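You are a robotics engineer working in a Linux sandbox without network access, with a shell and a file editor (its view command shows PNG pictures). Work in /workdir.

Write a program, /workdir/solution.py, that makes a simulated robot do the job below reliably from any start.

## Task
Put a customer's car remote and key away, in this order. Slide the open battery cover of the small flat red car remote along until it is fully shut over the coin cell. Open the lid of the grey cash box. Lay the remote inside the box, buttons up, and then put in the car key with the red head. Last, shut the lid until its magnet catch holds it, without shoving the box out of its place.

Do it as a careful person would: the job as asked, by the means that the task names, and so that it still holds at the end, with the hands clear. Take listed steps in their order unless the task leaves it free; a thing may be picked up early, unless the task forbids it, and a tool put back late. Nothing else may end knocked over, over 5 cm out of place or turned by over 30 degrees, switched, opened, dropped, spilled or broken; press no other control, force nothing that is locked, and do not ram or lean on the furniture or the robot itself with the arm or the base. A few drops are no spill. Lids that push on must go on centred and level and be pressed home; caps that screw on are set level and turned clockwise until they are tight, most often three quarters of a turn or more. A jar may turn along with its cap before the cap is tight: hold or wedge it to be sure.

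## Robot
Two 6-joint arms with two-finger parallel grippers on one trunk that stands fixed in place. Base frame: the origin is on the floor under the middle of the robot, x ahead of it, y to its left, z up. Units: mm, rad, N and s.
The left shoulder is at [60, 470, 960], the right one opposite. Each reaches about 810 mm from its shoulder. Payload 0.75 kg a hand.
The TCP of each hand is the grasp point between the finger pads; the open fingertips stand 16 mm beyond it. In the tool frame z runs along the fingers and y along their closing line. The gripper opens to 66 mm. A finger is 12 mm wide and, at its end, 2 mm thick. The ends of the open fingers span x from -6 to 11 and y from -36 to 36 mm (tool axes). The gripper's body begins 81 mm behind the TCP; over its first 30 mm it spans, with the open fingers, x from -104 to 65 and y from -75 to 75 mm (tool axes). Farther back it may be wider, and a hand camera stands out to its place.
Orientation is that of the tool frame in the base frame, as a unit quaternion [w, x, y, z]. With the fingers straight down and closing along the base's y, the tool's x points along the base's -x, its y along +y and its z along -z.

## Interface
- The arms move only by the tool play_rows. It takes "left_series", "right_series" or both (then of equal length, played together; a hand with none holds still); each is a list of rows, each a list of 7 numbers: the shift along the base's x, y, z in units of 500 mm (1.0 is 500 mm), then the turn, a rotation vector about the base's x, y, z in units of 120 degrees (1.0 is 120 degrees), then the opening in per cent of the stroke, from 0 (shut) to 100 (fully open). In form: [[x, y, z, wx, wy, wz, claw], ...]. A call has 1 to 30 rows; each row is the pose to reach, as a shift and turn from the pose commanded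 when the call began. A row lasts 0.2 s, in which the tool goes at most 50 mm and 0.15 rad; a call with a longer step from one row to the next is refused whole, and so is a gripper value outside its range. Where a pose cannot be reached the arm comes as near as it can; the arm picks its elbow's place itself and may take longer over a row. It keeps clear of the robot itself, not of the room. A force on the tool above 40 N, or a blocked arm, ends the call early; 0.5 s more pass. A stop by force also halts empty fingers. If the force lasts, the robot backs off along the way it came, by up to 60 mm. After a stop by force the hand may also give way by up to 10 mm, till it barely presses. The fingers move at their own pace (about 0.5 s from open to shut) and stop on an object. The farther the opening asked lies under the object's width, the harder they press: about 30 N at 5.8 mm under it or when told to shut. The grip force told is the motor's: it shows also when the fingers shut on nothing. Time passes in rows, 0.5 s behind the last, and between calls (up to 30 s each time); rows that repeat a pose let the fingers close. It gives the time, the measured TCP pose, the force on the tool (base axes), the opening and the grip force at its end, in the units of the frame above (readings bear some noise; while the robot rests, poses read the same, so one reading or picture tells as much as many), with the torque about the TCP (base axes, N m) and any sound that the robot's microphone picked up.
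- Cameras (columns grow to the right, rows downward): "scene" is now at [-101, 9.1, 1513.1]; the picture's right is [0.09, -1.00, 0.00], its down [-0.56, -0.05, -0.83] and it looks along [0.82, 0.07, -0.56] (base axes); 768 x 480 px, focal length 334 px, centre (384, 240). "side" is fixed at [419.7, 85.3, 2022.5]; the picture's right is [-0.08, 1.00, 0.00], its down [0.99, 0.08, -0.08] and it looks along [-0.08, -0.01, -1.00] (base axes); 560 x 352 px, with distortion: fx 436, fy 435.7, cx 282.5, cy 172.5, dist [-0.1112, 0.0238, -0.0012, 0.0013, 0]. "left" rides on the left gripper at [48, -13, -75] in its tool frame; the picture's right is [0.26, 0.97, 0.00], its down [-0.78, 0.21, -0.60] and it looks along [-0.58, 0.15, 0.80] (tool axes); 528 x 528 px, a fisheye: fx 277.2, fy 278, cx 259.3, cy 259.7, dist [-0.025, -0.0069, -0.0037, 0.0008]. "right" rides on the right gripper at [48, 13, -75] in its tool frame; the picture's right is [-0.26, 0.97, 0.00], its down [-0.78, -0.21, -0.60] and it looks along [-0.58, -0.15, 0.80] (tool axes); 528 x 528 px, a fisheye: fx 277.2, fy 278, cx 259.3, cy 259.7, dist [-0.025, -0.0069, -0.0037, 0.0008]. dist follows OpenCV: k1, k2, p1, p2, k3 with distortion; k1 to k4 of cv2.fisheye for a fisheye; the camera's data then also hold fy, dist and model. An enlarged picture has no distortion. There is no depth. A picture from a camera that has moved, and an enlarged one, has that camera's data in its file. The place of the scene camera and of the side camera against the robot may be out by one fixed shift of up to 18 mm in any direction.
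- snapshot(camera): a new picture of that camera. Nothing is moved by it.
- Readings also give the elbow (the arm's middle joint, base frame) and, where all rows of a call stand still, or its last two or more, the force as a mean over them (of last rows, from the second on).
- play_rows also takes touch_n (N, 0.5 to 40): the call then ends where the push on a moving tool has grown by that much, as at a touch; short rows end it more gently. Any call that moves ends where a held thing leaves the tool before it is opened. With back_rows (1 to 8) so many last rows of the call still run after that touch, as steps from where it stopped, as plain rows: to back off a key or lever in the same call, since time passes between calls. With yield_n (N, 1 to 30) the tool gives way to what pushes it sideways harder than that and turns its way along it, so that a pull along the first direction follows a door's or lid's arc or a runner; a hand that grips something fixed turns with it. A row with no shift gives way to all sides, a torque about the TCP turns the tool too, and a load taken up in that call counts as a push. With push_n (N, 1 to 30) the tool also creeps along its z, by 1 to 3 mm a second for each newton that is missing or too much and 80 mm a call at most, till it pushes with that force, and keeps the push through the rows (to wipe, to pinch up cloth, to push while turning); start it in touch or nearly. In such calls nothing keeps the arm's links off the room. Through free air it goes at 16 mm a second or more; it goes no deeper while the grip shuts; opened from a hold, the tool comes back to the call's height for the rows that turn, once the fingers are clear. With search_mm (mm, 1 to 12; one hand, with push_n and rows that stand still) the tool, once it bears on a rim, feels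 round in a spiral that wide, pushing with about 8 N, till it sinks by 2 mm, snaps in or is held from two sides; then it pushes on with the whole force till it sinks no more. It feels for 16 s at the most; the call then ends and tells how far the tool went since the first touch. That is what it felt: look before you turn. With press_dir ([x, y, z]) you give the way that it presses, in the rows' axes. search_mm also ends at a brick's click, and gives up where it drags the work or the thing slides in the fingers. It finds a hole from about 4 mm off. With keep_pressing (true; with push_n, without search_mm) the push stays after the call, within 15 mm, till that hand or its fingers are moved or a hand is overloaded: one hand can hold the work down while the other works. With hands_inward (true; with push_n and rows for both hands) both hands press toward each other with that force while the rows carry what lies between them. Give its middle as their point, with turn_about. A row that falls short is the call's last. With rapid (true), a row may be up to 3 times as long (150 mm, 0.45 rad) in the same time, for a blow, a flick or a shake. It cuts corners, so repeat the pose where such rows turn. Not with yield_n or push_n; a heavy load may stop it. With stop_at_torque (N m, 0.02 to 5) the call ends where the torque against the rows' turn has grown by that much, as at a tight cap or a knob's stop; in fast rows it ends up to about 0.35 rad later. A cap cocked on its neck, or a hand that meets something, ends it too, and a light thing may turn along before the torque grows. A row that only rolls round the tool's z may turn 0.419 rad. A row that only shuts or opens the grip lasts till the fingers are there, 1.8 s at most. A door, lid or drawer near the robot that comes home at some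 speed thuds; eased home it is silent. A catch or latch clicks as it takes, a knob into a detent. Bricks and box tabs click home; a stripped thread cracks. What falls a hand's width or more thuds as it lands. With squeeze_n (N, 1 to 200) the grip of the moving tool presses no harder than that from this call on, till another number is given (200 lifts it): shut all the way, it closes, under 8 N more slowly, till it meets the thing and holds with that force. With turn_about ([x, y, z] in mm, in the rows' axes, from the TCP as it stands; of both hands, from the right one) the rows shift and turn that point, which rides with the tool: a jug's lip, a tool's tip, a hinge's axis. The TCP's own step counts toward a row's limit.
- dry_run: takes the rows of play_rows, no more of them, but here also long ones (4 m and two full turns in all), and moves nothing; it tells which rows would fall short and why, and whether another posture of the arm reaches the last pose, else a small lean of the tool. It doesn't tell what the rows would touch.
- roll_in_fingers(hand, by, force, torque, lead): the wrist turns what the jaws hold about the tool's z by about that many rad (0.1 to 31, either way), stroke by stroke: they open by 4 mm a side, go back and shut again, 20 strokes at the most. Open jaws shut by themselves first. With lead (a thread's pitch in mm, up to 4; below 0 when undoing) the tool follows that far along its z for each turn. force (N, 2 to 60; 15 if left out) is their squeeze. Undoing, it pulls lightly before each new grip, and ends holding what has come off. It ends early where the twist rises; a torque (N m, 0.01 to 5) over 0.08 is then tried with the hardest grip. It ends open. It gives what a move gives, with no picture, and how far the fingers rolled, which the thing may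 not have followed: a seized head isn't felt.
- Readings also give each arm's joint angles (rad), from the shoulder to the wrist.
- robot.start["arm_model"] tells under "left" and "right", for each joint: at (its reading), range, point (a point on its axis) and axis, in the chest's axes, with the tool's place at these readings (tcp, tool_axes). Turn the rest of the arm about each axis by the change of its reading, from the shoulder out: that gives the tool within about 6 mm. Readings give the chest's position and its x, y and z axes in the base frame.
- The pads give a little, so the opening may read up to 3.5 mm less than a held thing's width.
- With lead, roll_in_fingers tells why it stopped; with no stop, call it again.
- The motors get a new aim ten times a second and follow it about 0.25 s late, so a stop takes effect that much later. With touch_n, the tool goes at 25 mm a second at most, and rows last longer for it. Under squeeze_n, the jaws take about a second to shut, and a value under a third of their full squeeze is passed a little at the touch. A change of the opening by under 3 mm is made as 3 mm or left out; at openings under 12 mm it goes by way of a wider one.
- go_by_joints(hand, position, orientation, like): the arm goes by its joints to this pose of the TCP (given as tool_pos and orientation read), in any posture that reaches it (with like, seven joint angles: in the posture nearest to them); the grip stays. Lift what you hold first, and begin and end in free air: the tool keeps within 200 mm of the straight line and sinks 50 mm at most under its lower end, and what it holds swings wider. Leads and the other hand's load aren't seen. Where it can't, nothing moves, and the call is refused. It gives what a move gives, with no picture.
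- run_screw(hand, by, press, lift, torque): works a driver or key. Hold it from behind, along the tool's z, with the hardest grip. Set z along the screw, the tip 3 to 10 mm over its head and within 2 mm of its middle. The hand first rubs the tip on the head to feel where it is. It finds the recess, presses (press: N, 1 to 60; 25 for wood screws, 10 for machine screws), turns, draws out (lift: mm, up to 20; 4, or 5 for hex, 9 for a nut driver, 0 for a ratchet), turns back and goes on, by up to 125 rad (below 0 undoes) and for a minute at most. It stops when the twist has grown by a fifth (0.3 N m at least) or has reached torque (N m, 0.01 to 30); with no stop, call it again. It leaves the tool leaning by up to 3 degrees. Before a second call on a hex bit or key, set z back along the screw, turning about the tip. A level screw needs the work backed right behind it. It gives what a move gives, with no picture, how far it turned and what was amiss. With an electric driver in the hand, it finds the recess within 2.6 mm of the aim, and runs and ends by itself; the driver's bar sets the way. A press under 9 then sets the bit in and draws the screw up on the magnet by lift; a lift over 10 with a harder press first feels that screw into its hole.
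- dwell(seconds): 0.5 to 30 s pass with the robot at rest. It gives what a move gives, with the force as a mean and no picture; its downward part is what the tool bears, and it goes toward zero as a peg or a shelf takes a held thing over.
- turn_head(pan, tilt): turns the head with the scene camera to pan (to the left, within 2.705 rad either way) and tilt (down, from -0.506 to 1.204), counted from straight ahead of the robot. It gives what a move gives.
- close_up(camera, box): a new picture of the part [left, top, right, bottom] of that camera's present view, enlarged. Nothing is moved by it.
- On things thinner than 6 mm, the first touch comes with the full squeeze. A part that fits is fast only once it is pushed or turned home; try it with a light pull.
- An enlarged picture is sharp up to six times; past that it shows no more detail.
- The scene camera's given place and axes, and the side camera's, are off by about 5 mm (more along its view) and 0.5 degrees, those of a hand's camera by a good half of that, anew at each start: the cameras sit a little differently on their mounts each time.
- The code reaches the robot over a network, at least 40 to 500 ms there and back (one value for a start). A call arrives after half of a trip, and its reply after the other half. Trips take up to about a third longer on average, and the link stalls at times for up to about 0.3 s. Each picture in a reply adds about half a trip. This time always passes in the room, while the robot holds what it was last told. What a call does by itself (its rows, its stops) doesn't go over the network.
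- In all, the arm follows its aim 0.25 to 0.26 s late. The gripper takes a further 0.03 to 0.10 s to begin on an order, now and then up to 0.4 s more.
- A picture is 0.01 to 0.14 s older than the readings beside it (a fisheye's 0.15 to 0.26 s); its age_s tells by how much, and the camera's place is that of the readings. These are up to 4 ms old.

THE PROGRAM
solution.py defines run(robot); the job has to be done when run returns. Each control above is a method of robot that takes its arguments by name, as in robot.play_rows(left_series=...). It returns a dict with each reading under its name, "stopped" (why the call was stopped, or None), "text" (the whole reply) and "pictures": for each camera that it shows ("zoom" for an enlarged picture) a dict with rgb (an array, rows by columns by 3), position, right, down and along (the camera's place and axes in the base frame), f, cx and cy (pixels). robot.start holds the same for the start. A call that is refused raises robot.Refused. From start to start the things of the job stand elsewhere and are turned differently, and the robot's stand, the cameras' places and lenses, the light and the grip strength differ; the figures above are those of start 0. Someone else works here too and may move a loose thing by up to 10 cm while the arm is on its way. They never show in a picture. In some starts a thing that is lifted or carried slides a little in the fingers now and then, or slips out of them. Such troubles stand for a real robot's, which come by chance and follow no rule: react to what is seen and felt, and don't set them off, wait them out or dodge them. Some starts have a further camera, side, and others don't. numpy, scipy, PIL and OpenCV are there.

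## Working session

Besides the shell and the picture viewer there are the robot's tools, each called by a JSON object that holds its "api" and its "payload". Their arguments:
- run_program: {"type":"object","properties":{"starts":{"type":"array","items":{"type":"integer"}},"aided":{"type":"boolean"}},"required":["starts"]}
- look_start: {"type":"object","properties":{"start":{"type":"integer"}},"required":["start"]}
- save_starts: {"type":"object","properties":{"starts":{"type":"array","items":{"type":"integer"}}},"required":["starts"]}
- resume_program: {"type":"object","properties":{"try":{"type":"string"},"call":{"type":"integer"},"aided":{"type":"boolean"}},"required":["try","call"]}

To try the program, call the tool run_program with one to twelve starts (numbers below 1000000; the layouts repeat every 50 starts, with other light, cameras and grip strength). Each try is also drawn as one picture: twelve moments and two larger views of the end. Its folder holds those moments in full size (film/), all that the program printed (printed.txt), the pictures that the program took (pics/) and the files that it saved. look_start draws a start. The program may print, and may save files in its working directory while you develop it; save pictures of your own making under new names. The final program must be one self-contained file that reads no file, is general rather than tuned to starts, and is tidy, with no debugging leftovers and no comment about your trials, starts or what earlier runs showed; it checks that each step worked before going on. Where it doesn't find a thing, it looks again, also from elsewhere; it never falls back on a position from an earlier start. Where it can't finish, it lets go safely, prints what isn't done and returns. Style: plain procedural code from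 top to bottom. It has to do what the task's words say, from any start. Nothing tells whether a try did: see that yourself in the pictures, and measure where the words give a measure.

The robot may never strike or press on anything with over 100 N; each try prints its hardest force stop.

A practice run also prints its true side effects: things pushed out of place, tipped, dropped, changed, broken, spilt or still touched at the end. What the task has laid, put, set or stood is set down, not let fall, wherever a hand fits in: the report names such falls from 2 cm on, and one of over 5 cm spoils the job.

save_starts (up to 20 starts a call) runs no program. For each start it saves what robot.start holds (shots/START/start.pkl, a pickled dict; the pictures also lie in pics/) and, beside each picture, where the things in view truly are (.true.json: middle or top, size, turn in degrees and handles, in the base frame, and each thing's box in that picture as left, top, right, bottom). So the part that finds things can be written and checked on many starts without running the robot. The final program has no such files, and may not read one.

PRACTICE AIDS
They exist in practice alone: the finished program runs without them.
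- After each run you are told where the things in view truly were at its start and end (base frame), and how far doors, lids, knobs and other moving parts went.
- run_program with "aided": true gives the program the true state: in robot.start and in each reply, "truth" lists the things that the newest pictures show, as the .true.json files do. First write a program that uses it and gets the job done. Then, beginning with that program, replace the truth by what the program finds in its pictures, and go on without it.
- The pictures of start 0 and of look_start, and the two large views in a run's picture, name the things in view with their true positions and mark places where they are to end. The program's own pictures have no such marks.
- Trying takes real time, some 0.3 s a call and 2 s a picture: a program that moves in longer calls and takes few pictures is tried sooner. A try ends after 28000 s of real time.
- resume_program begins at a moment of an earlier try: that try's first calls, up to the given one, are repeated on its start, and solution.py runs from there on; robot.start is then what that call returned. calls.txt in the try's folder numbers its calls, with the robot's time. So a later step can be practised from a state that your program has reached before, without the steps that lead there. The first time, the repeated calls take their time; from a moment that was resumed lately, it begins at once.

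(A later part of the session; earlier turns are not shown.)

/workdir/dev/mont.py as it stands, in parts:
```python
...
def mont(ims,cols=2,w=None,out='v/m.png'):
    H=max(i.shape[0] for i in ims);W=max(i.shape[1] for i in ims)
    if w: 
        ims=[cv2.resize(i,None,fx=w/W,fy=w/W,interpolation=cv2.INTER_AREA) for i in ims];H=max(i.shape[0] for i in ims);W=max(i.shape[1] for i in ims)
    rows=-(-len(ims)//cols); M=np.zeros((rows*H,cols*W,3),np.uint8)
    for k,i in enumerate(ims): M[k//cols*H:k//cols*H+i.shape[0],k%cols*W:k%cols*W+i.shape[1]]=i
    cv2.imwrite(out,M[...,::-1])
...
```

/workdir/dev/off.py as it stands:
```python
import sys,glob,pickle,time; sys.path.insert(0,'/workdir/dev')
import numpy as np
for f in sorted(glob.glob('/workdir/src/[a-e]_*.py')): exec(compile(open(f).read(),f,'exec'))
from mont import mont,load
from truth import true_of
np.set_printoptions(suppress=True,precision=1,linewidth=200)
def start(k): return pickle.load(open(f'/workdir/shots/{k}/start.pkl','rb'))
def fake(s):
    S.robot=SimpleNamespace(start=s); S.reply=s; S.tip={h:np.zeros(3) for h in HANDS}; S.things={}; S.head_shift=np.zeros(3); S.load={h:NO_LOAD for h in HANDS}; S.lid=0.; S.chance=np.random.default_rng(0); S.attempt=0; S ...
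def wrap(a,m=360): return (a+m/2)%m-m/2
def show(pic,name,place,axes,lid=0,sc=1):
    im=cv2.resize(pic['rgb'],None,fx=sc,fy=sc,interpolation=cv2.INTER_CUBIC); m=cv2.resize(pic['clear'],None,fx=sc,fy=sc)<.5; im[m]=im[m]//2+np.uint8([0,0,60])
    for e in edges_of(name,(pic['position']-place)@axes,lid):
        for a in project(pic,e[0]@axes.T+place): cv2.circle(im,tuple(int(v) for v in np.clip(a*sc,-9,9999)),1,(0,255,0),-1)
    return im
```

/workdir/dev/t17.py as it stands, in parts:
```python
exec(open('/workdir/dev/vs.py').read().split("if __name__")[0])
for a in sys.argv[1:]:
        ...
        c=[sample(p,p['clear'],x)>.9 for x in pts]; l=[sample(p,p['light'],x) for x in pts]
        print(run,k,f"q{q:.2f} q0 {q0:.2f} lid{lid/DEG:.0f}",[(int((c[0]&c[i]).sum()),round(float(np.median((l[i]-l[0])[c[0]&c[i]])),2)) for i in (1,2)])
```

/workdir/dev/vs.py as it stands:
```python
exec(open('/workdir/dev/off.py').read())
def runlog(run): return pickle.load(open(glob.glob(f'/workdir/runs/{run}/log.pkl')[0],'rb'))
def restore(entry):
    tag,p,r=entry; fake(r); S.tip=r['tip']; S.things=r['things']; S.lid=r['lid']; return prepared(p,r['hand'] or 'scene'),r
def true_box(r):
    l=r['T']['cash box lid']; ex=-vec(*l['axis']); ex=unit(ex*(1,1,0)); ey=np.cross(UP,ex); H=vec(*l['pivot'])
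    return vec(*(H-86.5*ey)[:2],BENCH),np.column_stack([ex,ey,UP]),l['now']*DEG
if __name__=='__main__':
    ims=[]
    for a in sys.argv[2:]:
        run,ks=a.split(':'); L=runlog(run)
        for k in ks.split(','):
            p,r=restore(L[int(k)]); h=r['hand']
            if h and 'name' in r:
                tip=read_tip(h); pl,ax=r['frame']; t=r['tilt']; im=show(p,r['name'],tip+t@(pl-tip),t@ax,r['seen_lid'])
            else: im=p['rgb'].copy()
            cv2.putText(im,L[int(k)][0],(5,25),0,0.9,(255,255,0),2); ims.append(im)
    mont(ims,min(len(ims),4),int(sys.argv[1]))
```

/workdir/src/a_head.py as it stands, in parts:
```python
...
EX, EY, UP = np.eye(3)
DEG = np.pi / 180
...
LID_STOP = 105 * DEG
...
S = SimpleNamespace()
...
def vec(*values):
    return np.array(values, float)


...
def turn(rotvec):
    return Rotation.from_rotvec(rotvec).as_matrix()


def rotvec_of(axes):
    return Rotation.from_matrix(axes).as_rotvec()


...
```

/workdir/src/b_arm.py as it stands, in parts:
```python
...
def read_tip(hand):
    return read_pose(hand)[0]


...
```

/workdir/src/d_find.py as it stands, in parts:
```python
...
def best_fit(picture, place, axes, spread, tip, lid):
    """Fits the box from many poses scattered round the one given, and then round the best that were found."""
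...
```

View /workdir/v/m.png

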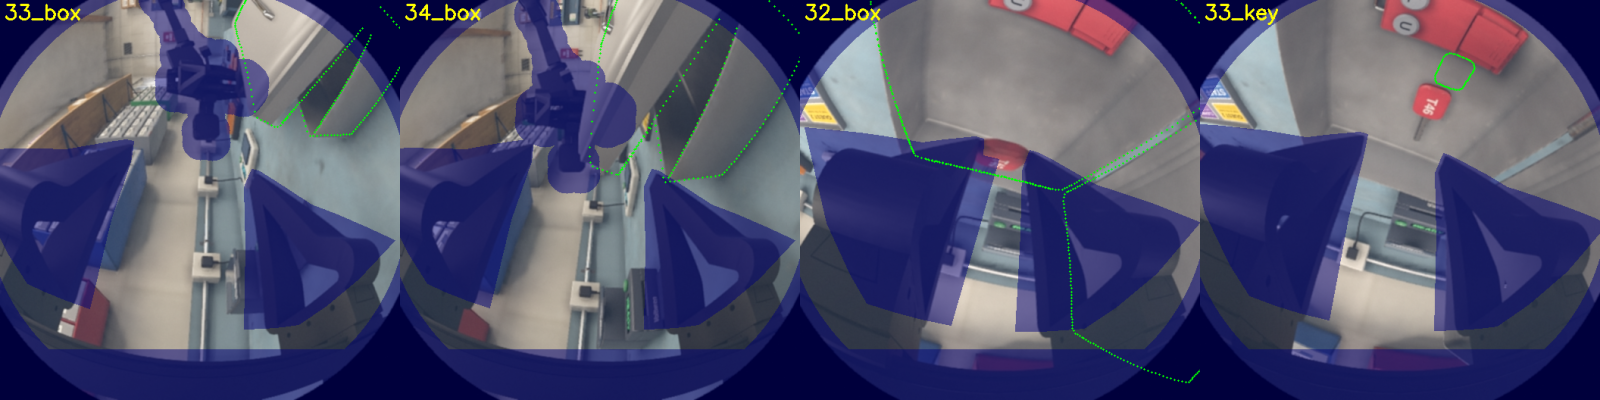

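```bash
cd /workdir; cut -c1-150 runs/046_start1/log.txt | awk '$1>=258 && $1<=275'; cat > dev/t18.py <<'E'
exec(open('/workdir/dev/vs.py').read().split("if __name__")[0])
ims=[]
for run in sys.argv[2:]:
    L=runlog(run)
    for k,(tag,p,r) in enumerate(L):
        if r.get('name')=='box' and r['seen_lid']>1 and 20<r[r['hand']+'_width']<45:
            p,r=restore(L[k]); h=r['hand']; tip=read_tip(h); pl,ax=r['things']['box']; S.chance=np.random.default_rng(0)
            place,axes,q,lid=best_fit(p,pl,ax,vec(12,12,8,.05,.05,.07),tip,LID_STOP)
            t=turn(np.cross(UP,axes[:,2])); d=tip+(place-tip)@t-pl
            print(run,k,f"q{q:.2f}",d.round(1),(rotvec_of(t)/DEG).round(1), 'run', (r['frame'][0]-pl).round(1))
            im=show(p,'box',place,axes,LID_STOP); cv2.putText(im,f"{run[4:]} {k}",(5,25),0,0.9,(255,255,0),2); ims.append(im)
mont(ims,4,int(sys.argv[1]))
E
OMP_NUM_THREADS=1 python3 dev/t18.py 400 042_start34 046_start1 046_start10
```

```text
  262  travel l e [ 0.2 -7.1  1.7] q [-1.04, 0.91, 0.68, 0.54, 1.16, -1.0]
  262 sight#32 box NONE q0.00 lid0 d [0. 0. 0.] tilt [0. 0. 0.] tip [ 6.3 -7.  87.8]
  266  move l at [17.  -8.3 28.9] w25.1 g20 F[-3  0 11] e [-3.6 -8.3  6.9]
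  269  move l at [ 21.3 -14.   29.1] w25.1 g20 F[-18  14  20] e [ -2.7 -14.   26.1]
  271  stay l at [ 19.4 -19.8  30.1] w40.0 g0 F[  9 -10   2]
  274  move l at [ -1.2 -26.5 105.7] w40.0 g0 F[ 0  2 -9] e [-3.5 -6.7  5.6]
  274 sight#33 key NONE q0.00 lid0 d [0. 0. 0.] tilt [0. 0. 0.] tip [-21.2 -26.5 101.7]
  274 carry key l c3 False
  274 == putt-key False [450 -13 -9]
042_start34 27 q0.83 [ 1.6 -5.8 -3.9] [-0.   4.5  0. ] run [-4.2 -2.5 -3. ]
042_start34 32 q0.95 [-14.9  -4.4  12.1] [ 0.6 -3.7  0. ] run [0. 0. 0.]
046_start1 27 q0.73 [-4.4 -1.  -0.3] [1.5 3.2 0. ] run [-5.8 -0.6 -0.3]
046_start1 32 q0.95 [ -8.3 -10.6   0.4] [ 4.5 -6.2  0. ] run [0. 0. 0.]
046_start1 37 q0.76 [ 3.6  2.1 -6.3] [-0.1  5.1  0. ] run [-4.6  4.1 -6.2]
046_start10 50 q0.63 [-5.9 -0.  -6.1] [-1.5  1.3  0. ] run [-5.5 -0.1 -6. ]
046_start10 55 q0.74 [ -5.9   9.2 -16.3] [1.6 2.  0. ] run [0. 0. 0.]
```

View /workdir/v/m.png

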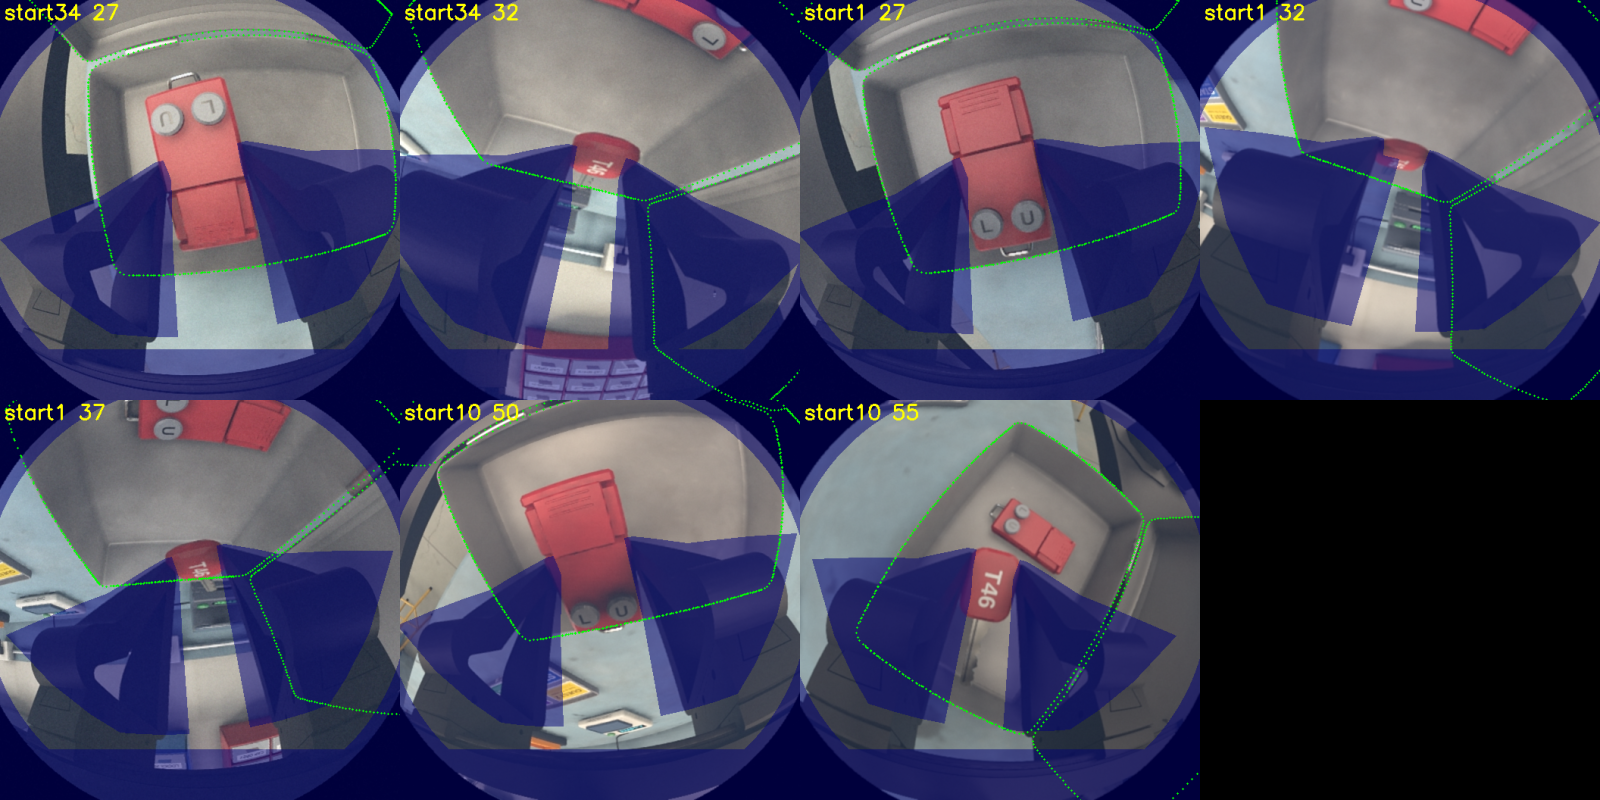

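```bash
cd /workdir; ls; wc -l src/*; cat src/a_head.py src/b_arm.py
```

```text
__pycache__
dev
mk.sh
mkdev.sh
mkres.sh
pics
runs
shots
solution.py
src
start0
tab.py
v
  125 src/a_head.py
  282 src/b_arm.py
  343 src/c_see.py
  124 src/d_find.py
  227 src/e_1move.py
   48 src/e_2cover.py
  228 src/e_3lid.py
   35 src/e_4stow.py
   63 src/e_5job.py
 1475 total
"""Shut the remote's battery cover, lay remote and key in the cash box, shut the box.

Units are mm, rad and N. The pose of a hand is that of the point midway between its
fingertips. The pose of a thing is the middle of its underside and its axes.
"""
import itertools
import re
from types import SimpleNamespace

import cv2
import numpy as np
from scipy.ndimage import gaussian_filter, gaussian_filter1d, map_coordinates
from scipy.optimize import least_squares
from scipy.spatial.transform import Rotation

EX, EY, UP = np.eye(3)
DEG = np.pi / 180
NO_FORCE, NO_LOAD = np.zeros(3), np.zeros((0, 4))
HANDS = ("left", "right")
OTHER = {"left": "right", "right": "left"}

# The arms. Joint angles are: swing, upper arm from upright, elbow, forearm roll, wrist, tool roll.
SHOULDER = {"left": np.array([60.0, 470, 960]), "right": np.array([60.0, -470, 960])}
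UPPER_ARM, FOREARM, WRIST_TO_TCP = 305.9, 300.0, 200.0
JOINT_LOW = np.array([-2.9, -1.2, 0.3, -2.9, 0.25, -2.97])
JOINT_HIGH = np.array([2.9, 1.39, 2.75, 2.9, 2.12, 2.97])
STIFFNESS = np.array([150.0, 150, 270, 40, 40, 20]) * 1000
HOME = np.array([0.0, -0.14, 1.39, 0.0, 1.89, 0.0])
STROKE = 66.0

# A finger and the rest of the hand as balls (x, y, z, radius) in tool axes, from the fingertip.
FINGER_BALLS = np.array([
    (3.5, 1, -1.5, 1.5), (-3.5, 1, -1.5, 1.5), (4, 4, -15, 4.5), (-6, 4, -15, 4.5), (4, 8, -30, 8), (-8, 8, -30, 8),
    (10, 11, -50, 11), (-11, 11, -50, 11), (16, 13, -70, 12), (-16, 13, -70, 12), (11, 13, -88, 12), (-11, 13, -88, 12)])
HAND_BALLS = np.array(
    [(x, y, -109, 14) for x in (-12, 10) for y in (-62, -37, -12, 12, 37, 62)]
    + [(x, y, z, r) for x, z, r in ((54, -100, 13), (33, -104, 7), (-82, -150, 15), (-103, -139, 15)) for y in (-12, 12)]
    + [(-52, 0, -148, 16), (-3, 0, -145, 32), (-3, 0, -185, 32), (0, 0, -216, 35)], float)
FOREARM_BALLS = np.array([(50, 40), (100, 40), (150, 28), (200, 28), (250, 30), (300, 40)], float)

# The bench and the things. The box's y points to its hinge, the remote's to its coin cell,
# the key's x along its blade from the middle of its head.
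BENCH, BENCH_FRONT = 880.0, 275.0
BOX_X, BOX_Y, RIM, LID_TOP, FLOOR = 125.0, 84.0, 53.5, 80.0, 4.0
HINGE = np.array([0.0, 86.5, 54.0])
LID_STOP = 105 * DEG
BOX_WEIGHT = 15.0
TAB_X, TAB_Z = 35.0, 56.0
LOCK, LOCK_RADIUS = np.array([0.0, -86, 31.5]), 10.8
HEIGHT = {"remote": 13.0, "key": 7.0}
WIDTH = {"remote": 40.0, "key": 26.0, "box": 9.0}
BLOCK = {"remote": ((0, -5, 9), (20, 45, 9)), "key": ((20, 0, 3.5), (39, 13, 3.5))}

# How the lid is worked: the press on the rim, the angle at which the hands take over from each other,
# and how far the fingers reach in past its side edge.
HOLD_FORCE, AJAR, CAGE_DEPTH = 16.0, 14 * DEG, 30.0

# The height at which things are carried, and what a detour has to save in the costs of the plans.
CARRY, DETOUR = 78.0, 6.0

S = SimpleNamespace()


class Stuck(Exception):
    """A step that can't be finished."""


# ---------------------------------------------------------------- geometry

def vec(*values):
    return np.array(values, float)


def norm(v):
    return np.linalg.norm(v, axis=-1)


def unit(v):
    return v / (norm(v)[..., None] + 1e-12)


def turn(rotvec):
    return Rotation.from_rotvec(rotvec).as_matrix()


def rotvec_of(axes):
    return Rotation.from_matrix(axes).as_rotvec()


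def about(axis, angle):
    """Rotation matrices about the x, y or z axis (0, 1 or 2), for any shape of angle."""
    i, j = (axis + 1) % 3, (axis + 2) % 3
    m = np.zeros(np.shape(angle) + (3, 3))
    m[..., axis, axis] = 1
    m[..., i, i] = m[..., j, j] = np.cos(angle)
    m[..., j, i] = np.sin(angle)
    m[..., i, j] = -np.sin(angle)
    return m


def apply(axes, v):
    return (axes @ np.asarray(v, float)[..., None])[..., 0]


def tool_axes(along, closing):
    """Tool axes with the fingers along one direction, closing as near as can be along another."""
    z = unit(along)
    y = unit(closing - z * np.sum(z * closing, -1, keepdims=True))
    return np.stack(np.broadcast_arrays(np.cross(y, z), y, z), -1)


def yaw_of(axes):
    return np.arctan2(axes[1, 0] - axes[0, 1], axes[0, 0] + axes[1, 1])


def on_lid(points, angle):
    """Where points of the shut lid lie in the box's frame with the lid opened by angle."""
    return HINGE + apply(about(0, -np.asarray(angle)), np.asarray(points, float) - HINGE)


def combinations(*choices):
    """One array for each of the choices, which together run through all combinations."""
    return np.array(list(itertools.product(*choices)), float).T


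# ---------------------------------------------------------------- moving the arms

def joints_for(hand, tip, axes):
    """Joint angles for fingertip poses; where one is out of reach the elbow comes out straight."""
    wrist = tip - apply(axes, S.tip[hand] + WRIST_TO_TCP * UP) - SHOULDER[hand]
    swing = np.arctan2(wrist[..., 1], wrist[..., 0])
    lean = np.arctan2(norm(wrist[..., :2]), wrist[..., 2])
    d = np.clip(norm(wrist), 10, UPPER_ARM + FOREARM - 0.05)
    upper = lean - np.arccos((UPPER_ARM ** 2 + d * d - FOREARM ** 2) / (2 * UPPER_ARM * d))
    lower = lean + np.arccos((FOREARM ** 2 + d * d - UPPER_ARM ** 2) / (2 * FOREARM * d))
    m = about(1, -lower) @ about(2, -swing) @ axes
    return np.stack([swing, upper, lower - upper, np.arctan2(m[..., 1, 2], m[..., 0, 2]),
                     np.arccos(np.clip(m[..., 2, 2], -1, 1)), np.arctan2(m[..., 2, 1], -m[..., 2, 0])], -1)


def links(hand, q):
    """Elbow, wrist and tool axes at these joint angles."""
    base = about(2, q[..., 0])
    lower = base @ about(1, q[..., 1] + q[..., 2])
    elbow = SHOULDER[hand] + UPPER_ARM * (base @ about(1, q[..., 1]))[..., 2]
    return elbow, elbow + FOREARM * lower[..., 2], lower @ about(2, q[..., 3]) @ about(1, q[..., 4]) @ about(2, q[..., 5])


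def pose_at(hand, q):
    _, wrist, axes = links(hand, q)
    return wrist + apply(axes, S.tip[hand] + WRIST_TO_TCP * UP), axes


def tcp_pose(hand, tip, axes):
    return tip - axes @ S.tip[hand], axes


def read_pose(hand):
    w, x, y, z = S.reply[hand + "_orientation"]
    axes = Rotation.from_quat([x, y, z, w]).as_matrix()
    return vec(*S.reply[hand + "_tool_pos"]) + axes @ S.tip[hand], axes


def read_tip(hand):
    return read_pose(hand)[0]


def read_joints(hand):
    return joints_for(hand, *read_pose(hand))


def read_width(hand):
    return S.reply[hand + "_width"]


def between(start, goals, step, turn_step):
    """Poses (tip, axes, opening) through the goals, no farther apart than the steps."""
    poses = []
    for goal in goals:
        (p, axes, width), (p2, axes2, width2) = start, goal
        w = rotvec_of(axes2 @ axes.T)
        n = int(max(norm(p2 - p) / step, norm(w) / turn_step)) + 1
        poses += [(p + (p2 - p) * k, turn(w * k) @ axes, width + (width2 - width) * k) for k in np.arange(1, n + 1) / n]
        start = goal
    return poses


def play(hand, joints, widths, hold):
    """Commands these joint angles and openings, one a row. False if the robot stopped early."""
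    poses = between(S.command[hand], zip(*tcp_pose(hand, *pose_at(hand, joints)), widths), 48, 0.145)
    poses += poses[-1:] * hold
    while poses:
        p0, axes0, _ = begun = S.command[hand]
        count = 1
        while count < min(30, len(poses)) and norm(rotvec_of(poses[count][1] @ axes0.T)) < 2:
            count += 1
        part, poses = poses[:count], poses[count:]
        rows = [np.r_[(p - p0) / 500, rotvec_of(a @ axes0.T) / (120 * DEG), min(100 * w / STROKE, 100) * (w > 12)].tolist()
                for p, a, w in part]
        S.reply = S.robot.play_rows(**{hand + "_series": rows})
        S.heard += " " + str(S.reply.get("heard"))
        S.command[hand] = part[-1]
        short = re.search(r"out of reach.*?row (\d+).*?short by ([\d.]+) mm", S.reply["text"])
        if S.reply["stopped"] and "commanded pose" in S.reply["stopped"]:
            for each in HANDS:
                S.command[each], S.force[each] = (*tcp_pose(each, *read_pose(each)), S.command[each][2]), NO_FORCE
            return False
        if short:
            last, (p, axes, width) = ([begun] + part)[int(short[1]) - 1:int(short[1]) + 1]
            S.command[hand] = (p - float(short[2]) * unit(p - last[0]), axes, width)
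            return False
    return True


def give(hand, q, force):
    """How far the soft joints must be commanded past q for the fingertips to push with force."""
    moved = pose_at(hand, q[..., None, :] + 1e-4 * np.eye(6))[0] - pose_at(hand, q)[0][..., None, :]
    return apply(moved / 1e-4, force) / STIFFNESS


def learn_lag(hand, before, command, direction, moving):
    """Updates each joint's sag and friction from where it came to rest (a Kalman step)."""
    lag, spread = S.lag[hand]
    now = read_joints(hand)
    travelled = np.abs(now - before)
    for j in range(6):
        spread[j] += np.diag([(0.01 * travelled[[1, 2, 4, j]].sum()) ** 2 + 1e-7, 1e-7])
        if moving[j] and direction[j] * (now[j] - before[j]) > 0.006:
            h = vec(1, -direction[j])
            gain = spread[j] @ h / (h @ spread[j] @ h + 2e-6)
            lag[j] += gain * np.clip(now[j] - command[j] - h @ lag[j], -0.015, 0.015)
            spread[j] -= np.outer(gain, h @ spread[j])


def follow(hand, joints, widths, force=None, hold=1):
    """Runs through joint angles, commanding past them for sag, friction and the force wanted.

    Without a force the move is taken to be through free air, and the lag is learnt from it.
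    """
    lag = S.lag[hand][0]
    before = read_joints(hand)
    joints = np.unwrap(np.vstack([before, joints]), axis=0)[1:]
    change = joints - np.vstack([before, before, before, joints])[:len(joints)]
    direction = np.sign(change) * (np.abs(change) > 0.001)
    wanted = NO_FORCE if force is None else force
    share = np.minimum(np.arange(1, len(joints) + 1) / min(len(joints), 4), 1)[:, None]
    forces = S.force[hand] + (wanted - S.force[hand]) * share
    command = joints - lag[:, 0] + direction * lag[:, 1] + give(hand, joints, forces)
    command = np.clip(command, JOINT_LOW - (0, 0, 0.18, 0.1, 0.2, 0.06), JOINT_HIGH + (0, 0.02, 0.05, 0.1, 0.06, 0.06))
    S.force[hand] = wanted
    done = play(hand, command, widths, hold)
    if done and force is None:
        learn_lag(hand, before, command[-1], direction[-1], np.abs(change[-1]) > 0.006)
    return done


def in_frame(hand):
    """The pose of a hand in the frame of the thing that it works on."""
    (place, frame), (tip, axes) = S.frame[hand], read_pose(hand)
    return (tip - place) @ frame, frame.T @ S.tilt[hand].T @ axes


def move(hand, goals, step, force=None, hold=1, turn_step=0.09):
    """Moves the fingertips in straight lines through goals (tip, axes, opening), step mm a row.

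    Goals and force are given in the frame of the thing that the hand works on.
    """
    place, frame = S.frame[hand]
    start = (*read_pose(hand), S.command[hand][2])
    goals = [(place + frame @ tip, S.tilt[hand] @ frame @ axes, width) for tip, axes, width in goals]
    tips, axes, widths = map(np.array, zip(*between(start, goals, step, turn_step)))
    return follow(hand, joints_for(hand, tips, axes), widths, None if force is None else frame @ force, hold)


def stay(hand, width, rows, force=NO_FORCE):
    """Keeps the fingertips where they are, with the joints relaxed, while opening and force change."""
    widths = np.linspace(S.command[hand][2], width, rows + 1)[1:]
    return follow(hand, np.tile(read_joints(hand), (rows, 1)), widths, S.frame[hand][1] @ force, 2)


def shift(hand, by, step):
    """Moves the fingertips by a vector from where they are, out of whatever they touch."""
    tip, axes = in_frame(hand)
    return move(hand, [(tip + by, axes, S.command[hand][2])], step, NO_FORCE)


# ---------------------------------------------------------------- keeping clear

def arm_balls(hand, q, width):
    """Middles and radii of the balls that make up an arm, and how far each lies behind the fingertips."""
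    elbow, wrist, axes = links(hand, q)
    balls = np.vstack([FINGER_BALLS, FINGER_BALLS * [1, -1, 1, 1], HAND_BALLS, S.load[hand]])
    side = np.r_[np.repeat([0.5, -0.5], len(FINGER_BALLS)), np.zeros(len(balls) - 2 * len(FINGER_BALLS))]
    local = balls[:, :3] + np.asarray(width)[..., None, None] * side[:, None] * EY + S.tip[hand] + WRIST_TO_TCP * UP
    middles = wrist[..., None, :] + local @ np.swapaxes(axes, -1, -2)
    forearm = wrist[..., None, :] + FOREARM_BALLS[:, :1] * unit(elbow - wrist)[..., None, :]
    return (np.concatenate([middles, forearm], -2), np.r_[balls[:, 3], FOREARM_BALLS[:, 1]],
            np.r_[np.abs(balls[:, 2]), np.full(len(FOREARM_BALLS), 216.0)])


def blocks(lid=None, without=()):
    """What stands on the bench as blocks (middle, axes, half size), with the lid at this angle."""
    lid = S.lid if lid is None else lid
    found = [(vec(1000, 0, BENCH), np.eye(3), vec(290, 2000, 110))]
    for name, (place, axes) in S.things.items():
        if name in without:
            continue
        if name != "box":
            found.append((place + axes @ BLOCK[name][0], axes, vec(*BLOCK[name][1])))
            continue
        for side in (1, -1):
            found.append((place + axes @ vec(side * (BOX_X - 4), 0, RIM / 2), axes, vec(4, BOX_Y, RIM / 2)))
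            found.append((place + axes @ vec(0, side * (BOX_Y - 4), RIM / 2), axes, vec(BOX_X, 4, RIM / 2)))
        for middle, half in (((0, 0, 67), (BOX_X, BOX_Y, 13)), ((0, 0, 85), (54, 4, 5)), ((0, -87, 60), (TAB_X, 4, 4))):
            found.append((place + axes @ on_lid(middle, lid), axes @ about(0, -lid), vec(*half)))
    return found


def gap_to(points, obstacles):
    gap = np.full(points.shape[:-1], np.inf)
    for middle, axes, half in obstacles:
        beyond = np.abs((points - middle) @ axes) - half
        gap = np.minimum(gap, norm(np.maximum(beyond, 0)) + np.minimum(beyond.max(-1), 0))
    return gap


def clearance(hand, q, width, obstacles, other=None, touching=0.0):
    """The least gap round the arm, as a share of the gap that each of its parts should keep.

    The last touching mm of the fingers are left out; other is the other arm's joint angles.
    """
    middles, radii, behind = arm_balls(hand, q, width)
    gap = gap_to(middles, obstacles) - radii
    if other is not None:
        theirs, their_radii, _ = arm_balls(OTHER[hand], other, STROKE / 2)
        apart = np.sum(middles ** 2, -1)[..., None] - 2 * middles @ theirs.T + np.sum(theirs ** 2, -1)
        gap = np.minimum(gap, (np.sqrt(np.maximum(apart, 0)) - their_radii).min(-1) - radii - 12)
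    above = middles[..., 2] - radii - BENCH - np.where(behind > 80, 6, -3)
    return (np.minimum(gap, above) / (3 + 0.09 * behind))[..., behind > touching].min(-1)


def strain(q):
    """A cost for joint angles near their limits and for a stretched arm, very high past the limits."""
    inside = np.minimum(q - JOINT_LOW, JOINT_HIGH - q)
    cost = np.sum(np.maximum(0.3 - inside, 0) ** 2, -1) * 12 + np.maximum(1.1 - q[..., 2], 0) ** 2 * 8
    return cost + 100 * np.sum((inside < 0) * (1 - inside), -1)


def crowding(clear):
    """A cost for a small clearance, very high where the arm may well touch."""
    return np.maximum(1.6 - clear, 0) ** 2 * 2 + 100 * (clear < 0.3)


def joints_at(hand, name, tips, axes):
    """Joint angles for poses given in a thing's frame."""
    place, frame = S.things[name]
    return joints_for(hand, place + tips @ frame.T, frame @ axes)


def path_cost(hand, q, width, obstacles, other=None, touching=0.0):
    """Cost of runs of joint angles; the last but one axis runs along each."""
    cost = strain(q).max(-1) + 100 * (np.abs(np.diff(q, axis=-2)).max((-1, -2)) > 1.2)
    worth = cost < cost.min() + 30
    width = np.broadcast_to(width, q.shape[:-1])
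    cost[worth] += crowding(clearance(hand, q[worth], width[worth], obstacles, other, touching).min(-1))
    cost[~worth] += 100
    return cost


def varied(cost):
    """Costs with some chance added after a failed attempt, so that the next goes another way."""
    return cost + S.chance.random(np.shape(cost)) * min(S.attempt, 2)


def travel(hand, goal, width, obstacles=None):
    """Takes a hand through free air to these joint angles, bulging its way as far as is needed to keep clear."""
    start = read_joints(hand)
    swing, rise, draw, abrupt = combinations((0, -0.3, 0.3), (0, 0.1, 0.2, 0.35, 0.55, 0.8), (0, 0.3, 0.7), (2.5, 6))
    bulge = np.column_stack([swing, -rise - draw / 2, draw, 0 * draw, 0 * draw, 0 * draw])
    t = np.linspace(0, 1, 25)
    progress = np.clip(0.5 + (t - 0.5) * (1 + abrupt[:, None] / 20), 0, 1)
    ways = start + progress[..., None] * (goal - start) + np.minimum(abrupt[:, None] * np.minimum(t, 1 - t), 1)[..., None] * bulge[:, None]
    clear = clearance(hand, ways, width, obstacles or blocks(), read_joints(OTHER[hand]))
    crowded = np.maximum(np.minimum(3, np.minimum(clear[:, :1] + 12 * t, clear[:, -1:] + 12 * (1 - t))) - clear, 0) ** 2
    inside = np.all((ways[..., :3] > JOINT_LOW[:3]) & (ways[..., :3] < JOINT_HIGH[:3]) | (bulge[:, None, :3] == 0), (1, 2))
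    way = ways[np.argmin(crowded.max(1) + 2 * rise + np.abs(swing) + draw + 100 * ~inside)]
    rows = np.r_[0, np.cumsum(np.max(np.abs(np.diff(way, axis=0)) / vec(0.07, 0.07, 0.09, 0.13, 0.13, 0.14), 1) + 1e-6)]
    at = np.linspace(0, rows[-1], int(rows[-1] * (1.6 if len(S.load[hand]) else 1)) + 3)[1:]
    joints = np.column_stack([np.interp(at, rows, q) for q in way.T])
    return follow(hand, joints, np.linspace(S.command[hand][2], width, len(joints)), hold=2)


def go_home(hand):
    """Takes a hand out of the way, clear of the lid whether that is open or shut."""
    if np.abs(read_joints(hand) - HOME).max() > 0.1:
        travel(hand, HOME, STROKE, blocks() + blocks(0.0 if S.lid else None))
    tip, axes = pose_at(hand, HOME)
    if 25 < norm(read_tip(hand) - tip) < 120:
        place, (x, y, z, w) = tcp_pose(hand, tip, axes)[0], Rotation.from_matrix(axes).as_quat().tolist()
        S.reply = S.robot.go_by_joints(hand=hand, position=place.tolist(), orientation=[w, x, y, z])
        S.command[hand] = (place, axes, S.command[hand][2])


def approach(hand, name, tip, axes, width):
    """Travels to a pose in a thing's frame, and makes that the thing which the hand works on."""
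    S.frame[hand], S.tilt[hand] = S.things[name], np.eye(3)
    return travel(hand, joints_at(hand, name, tip, axes), width)
```

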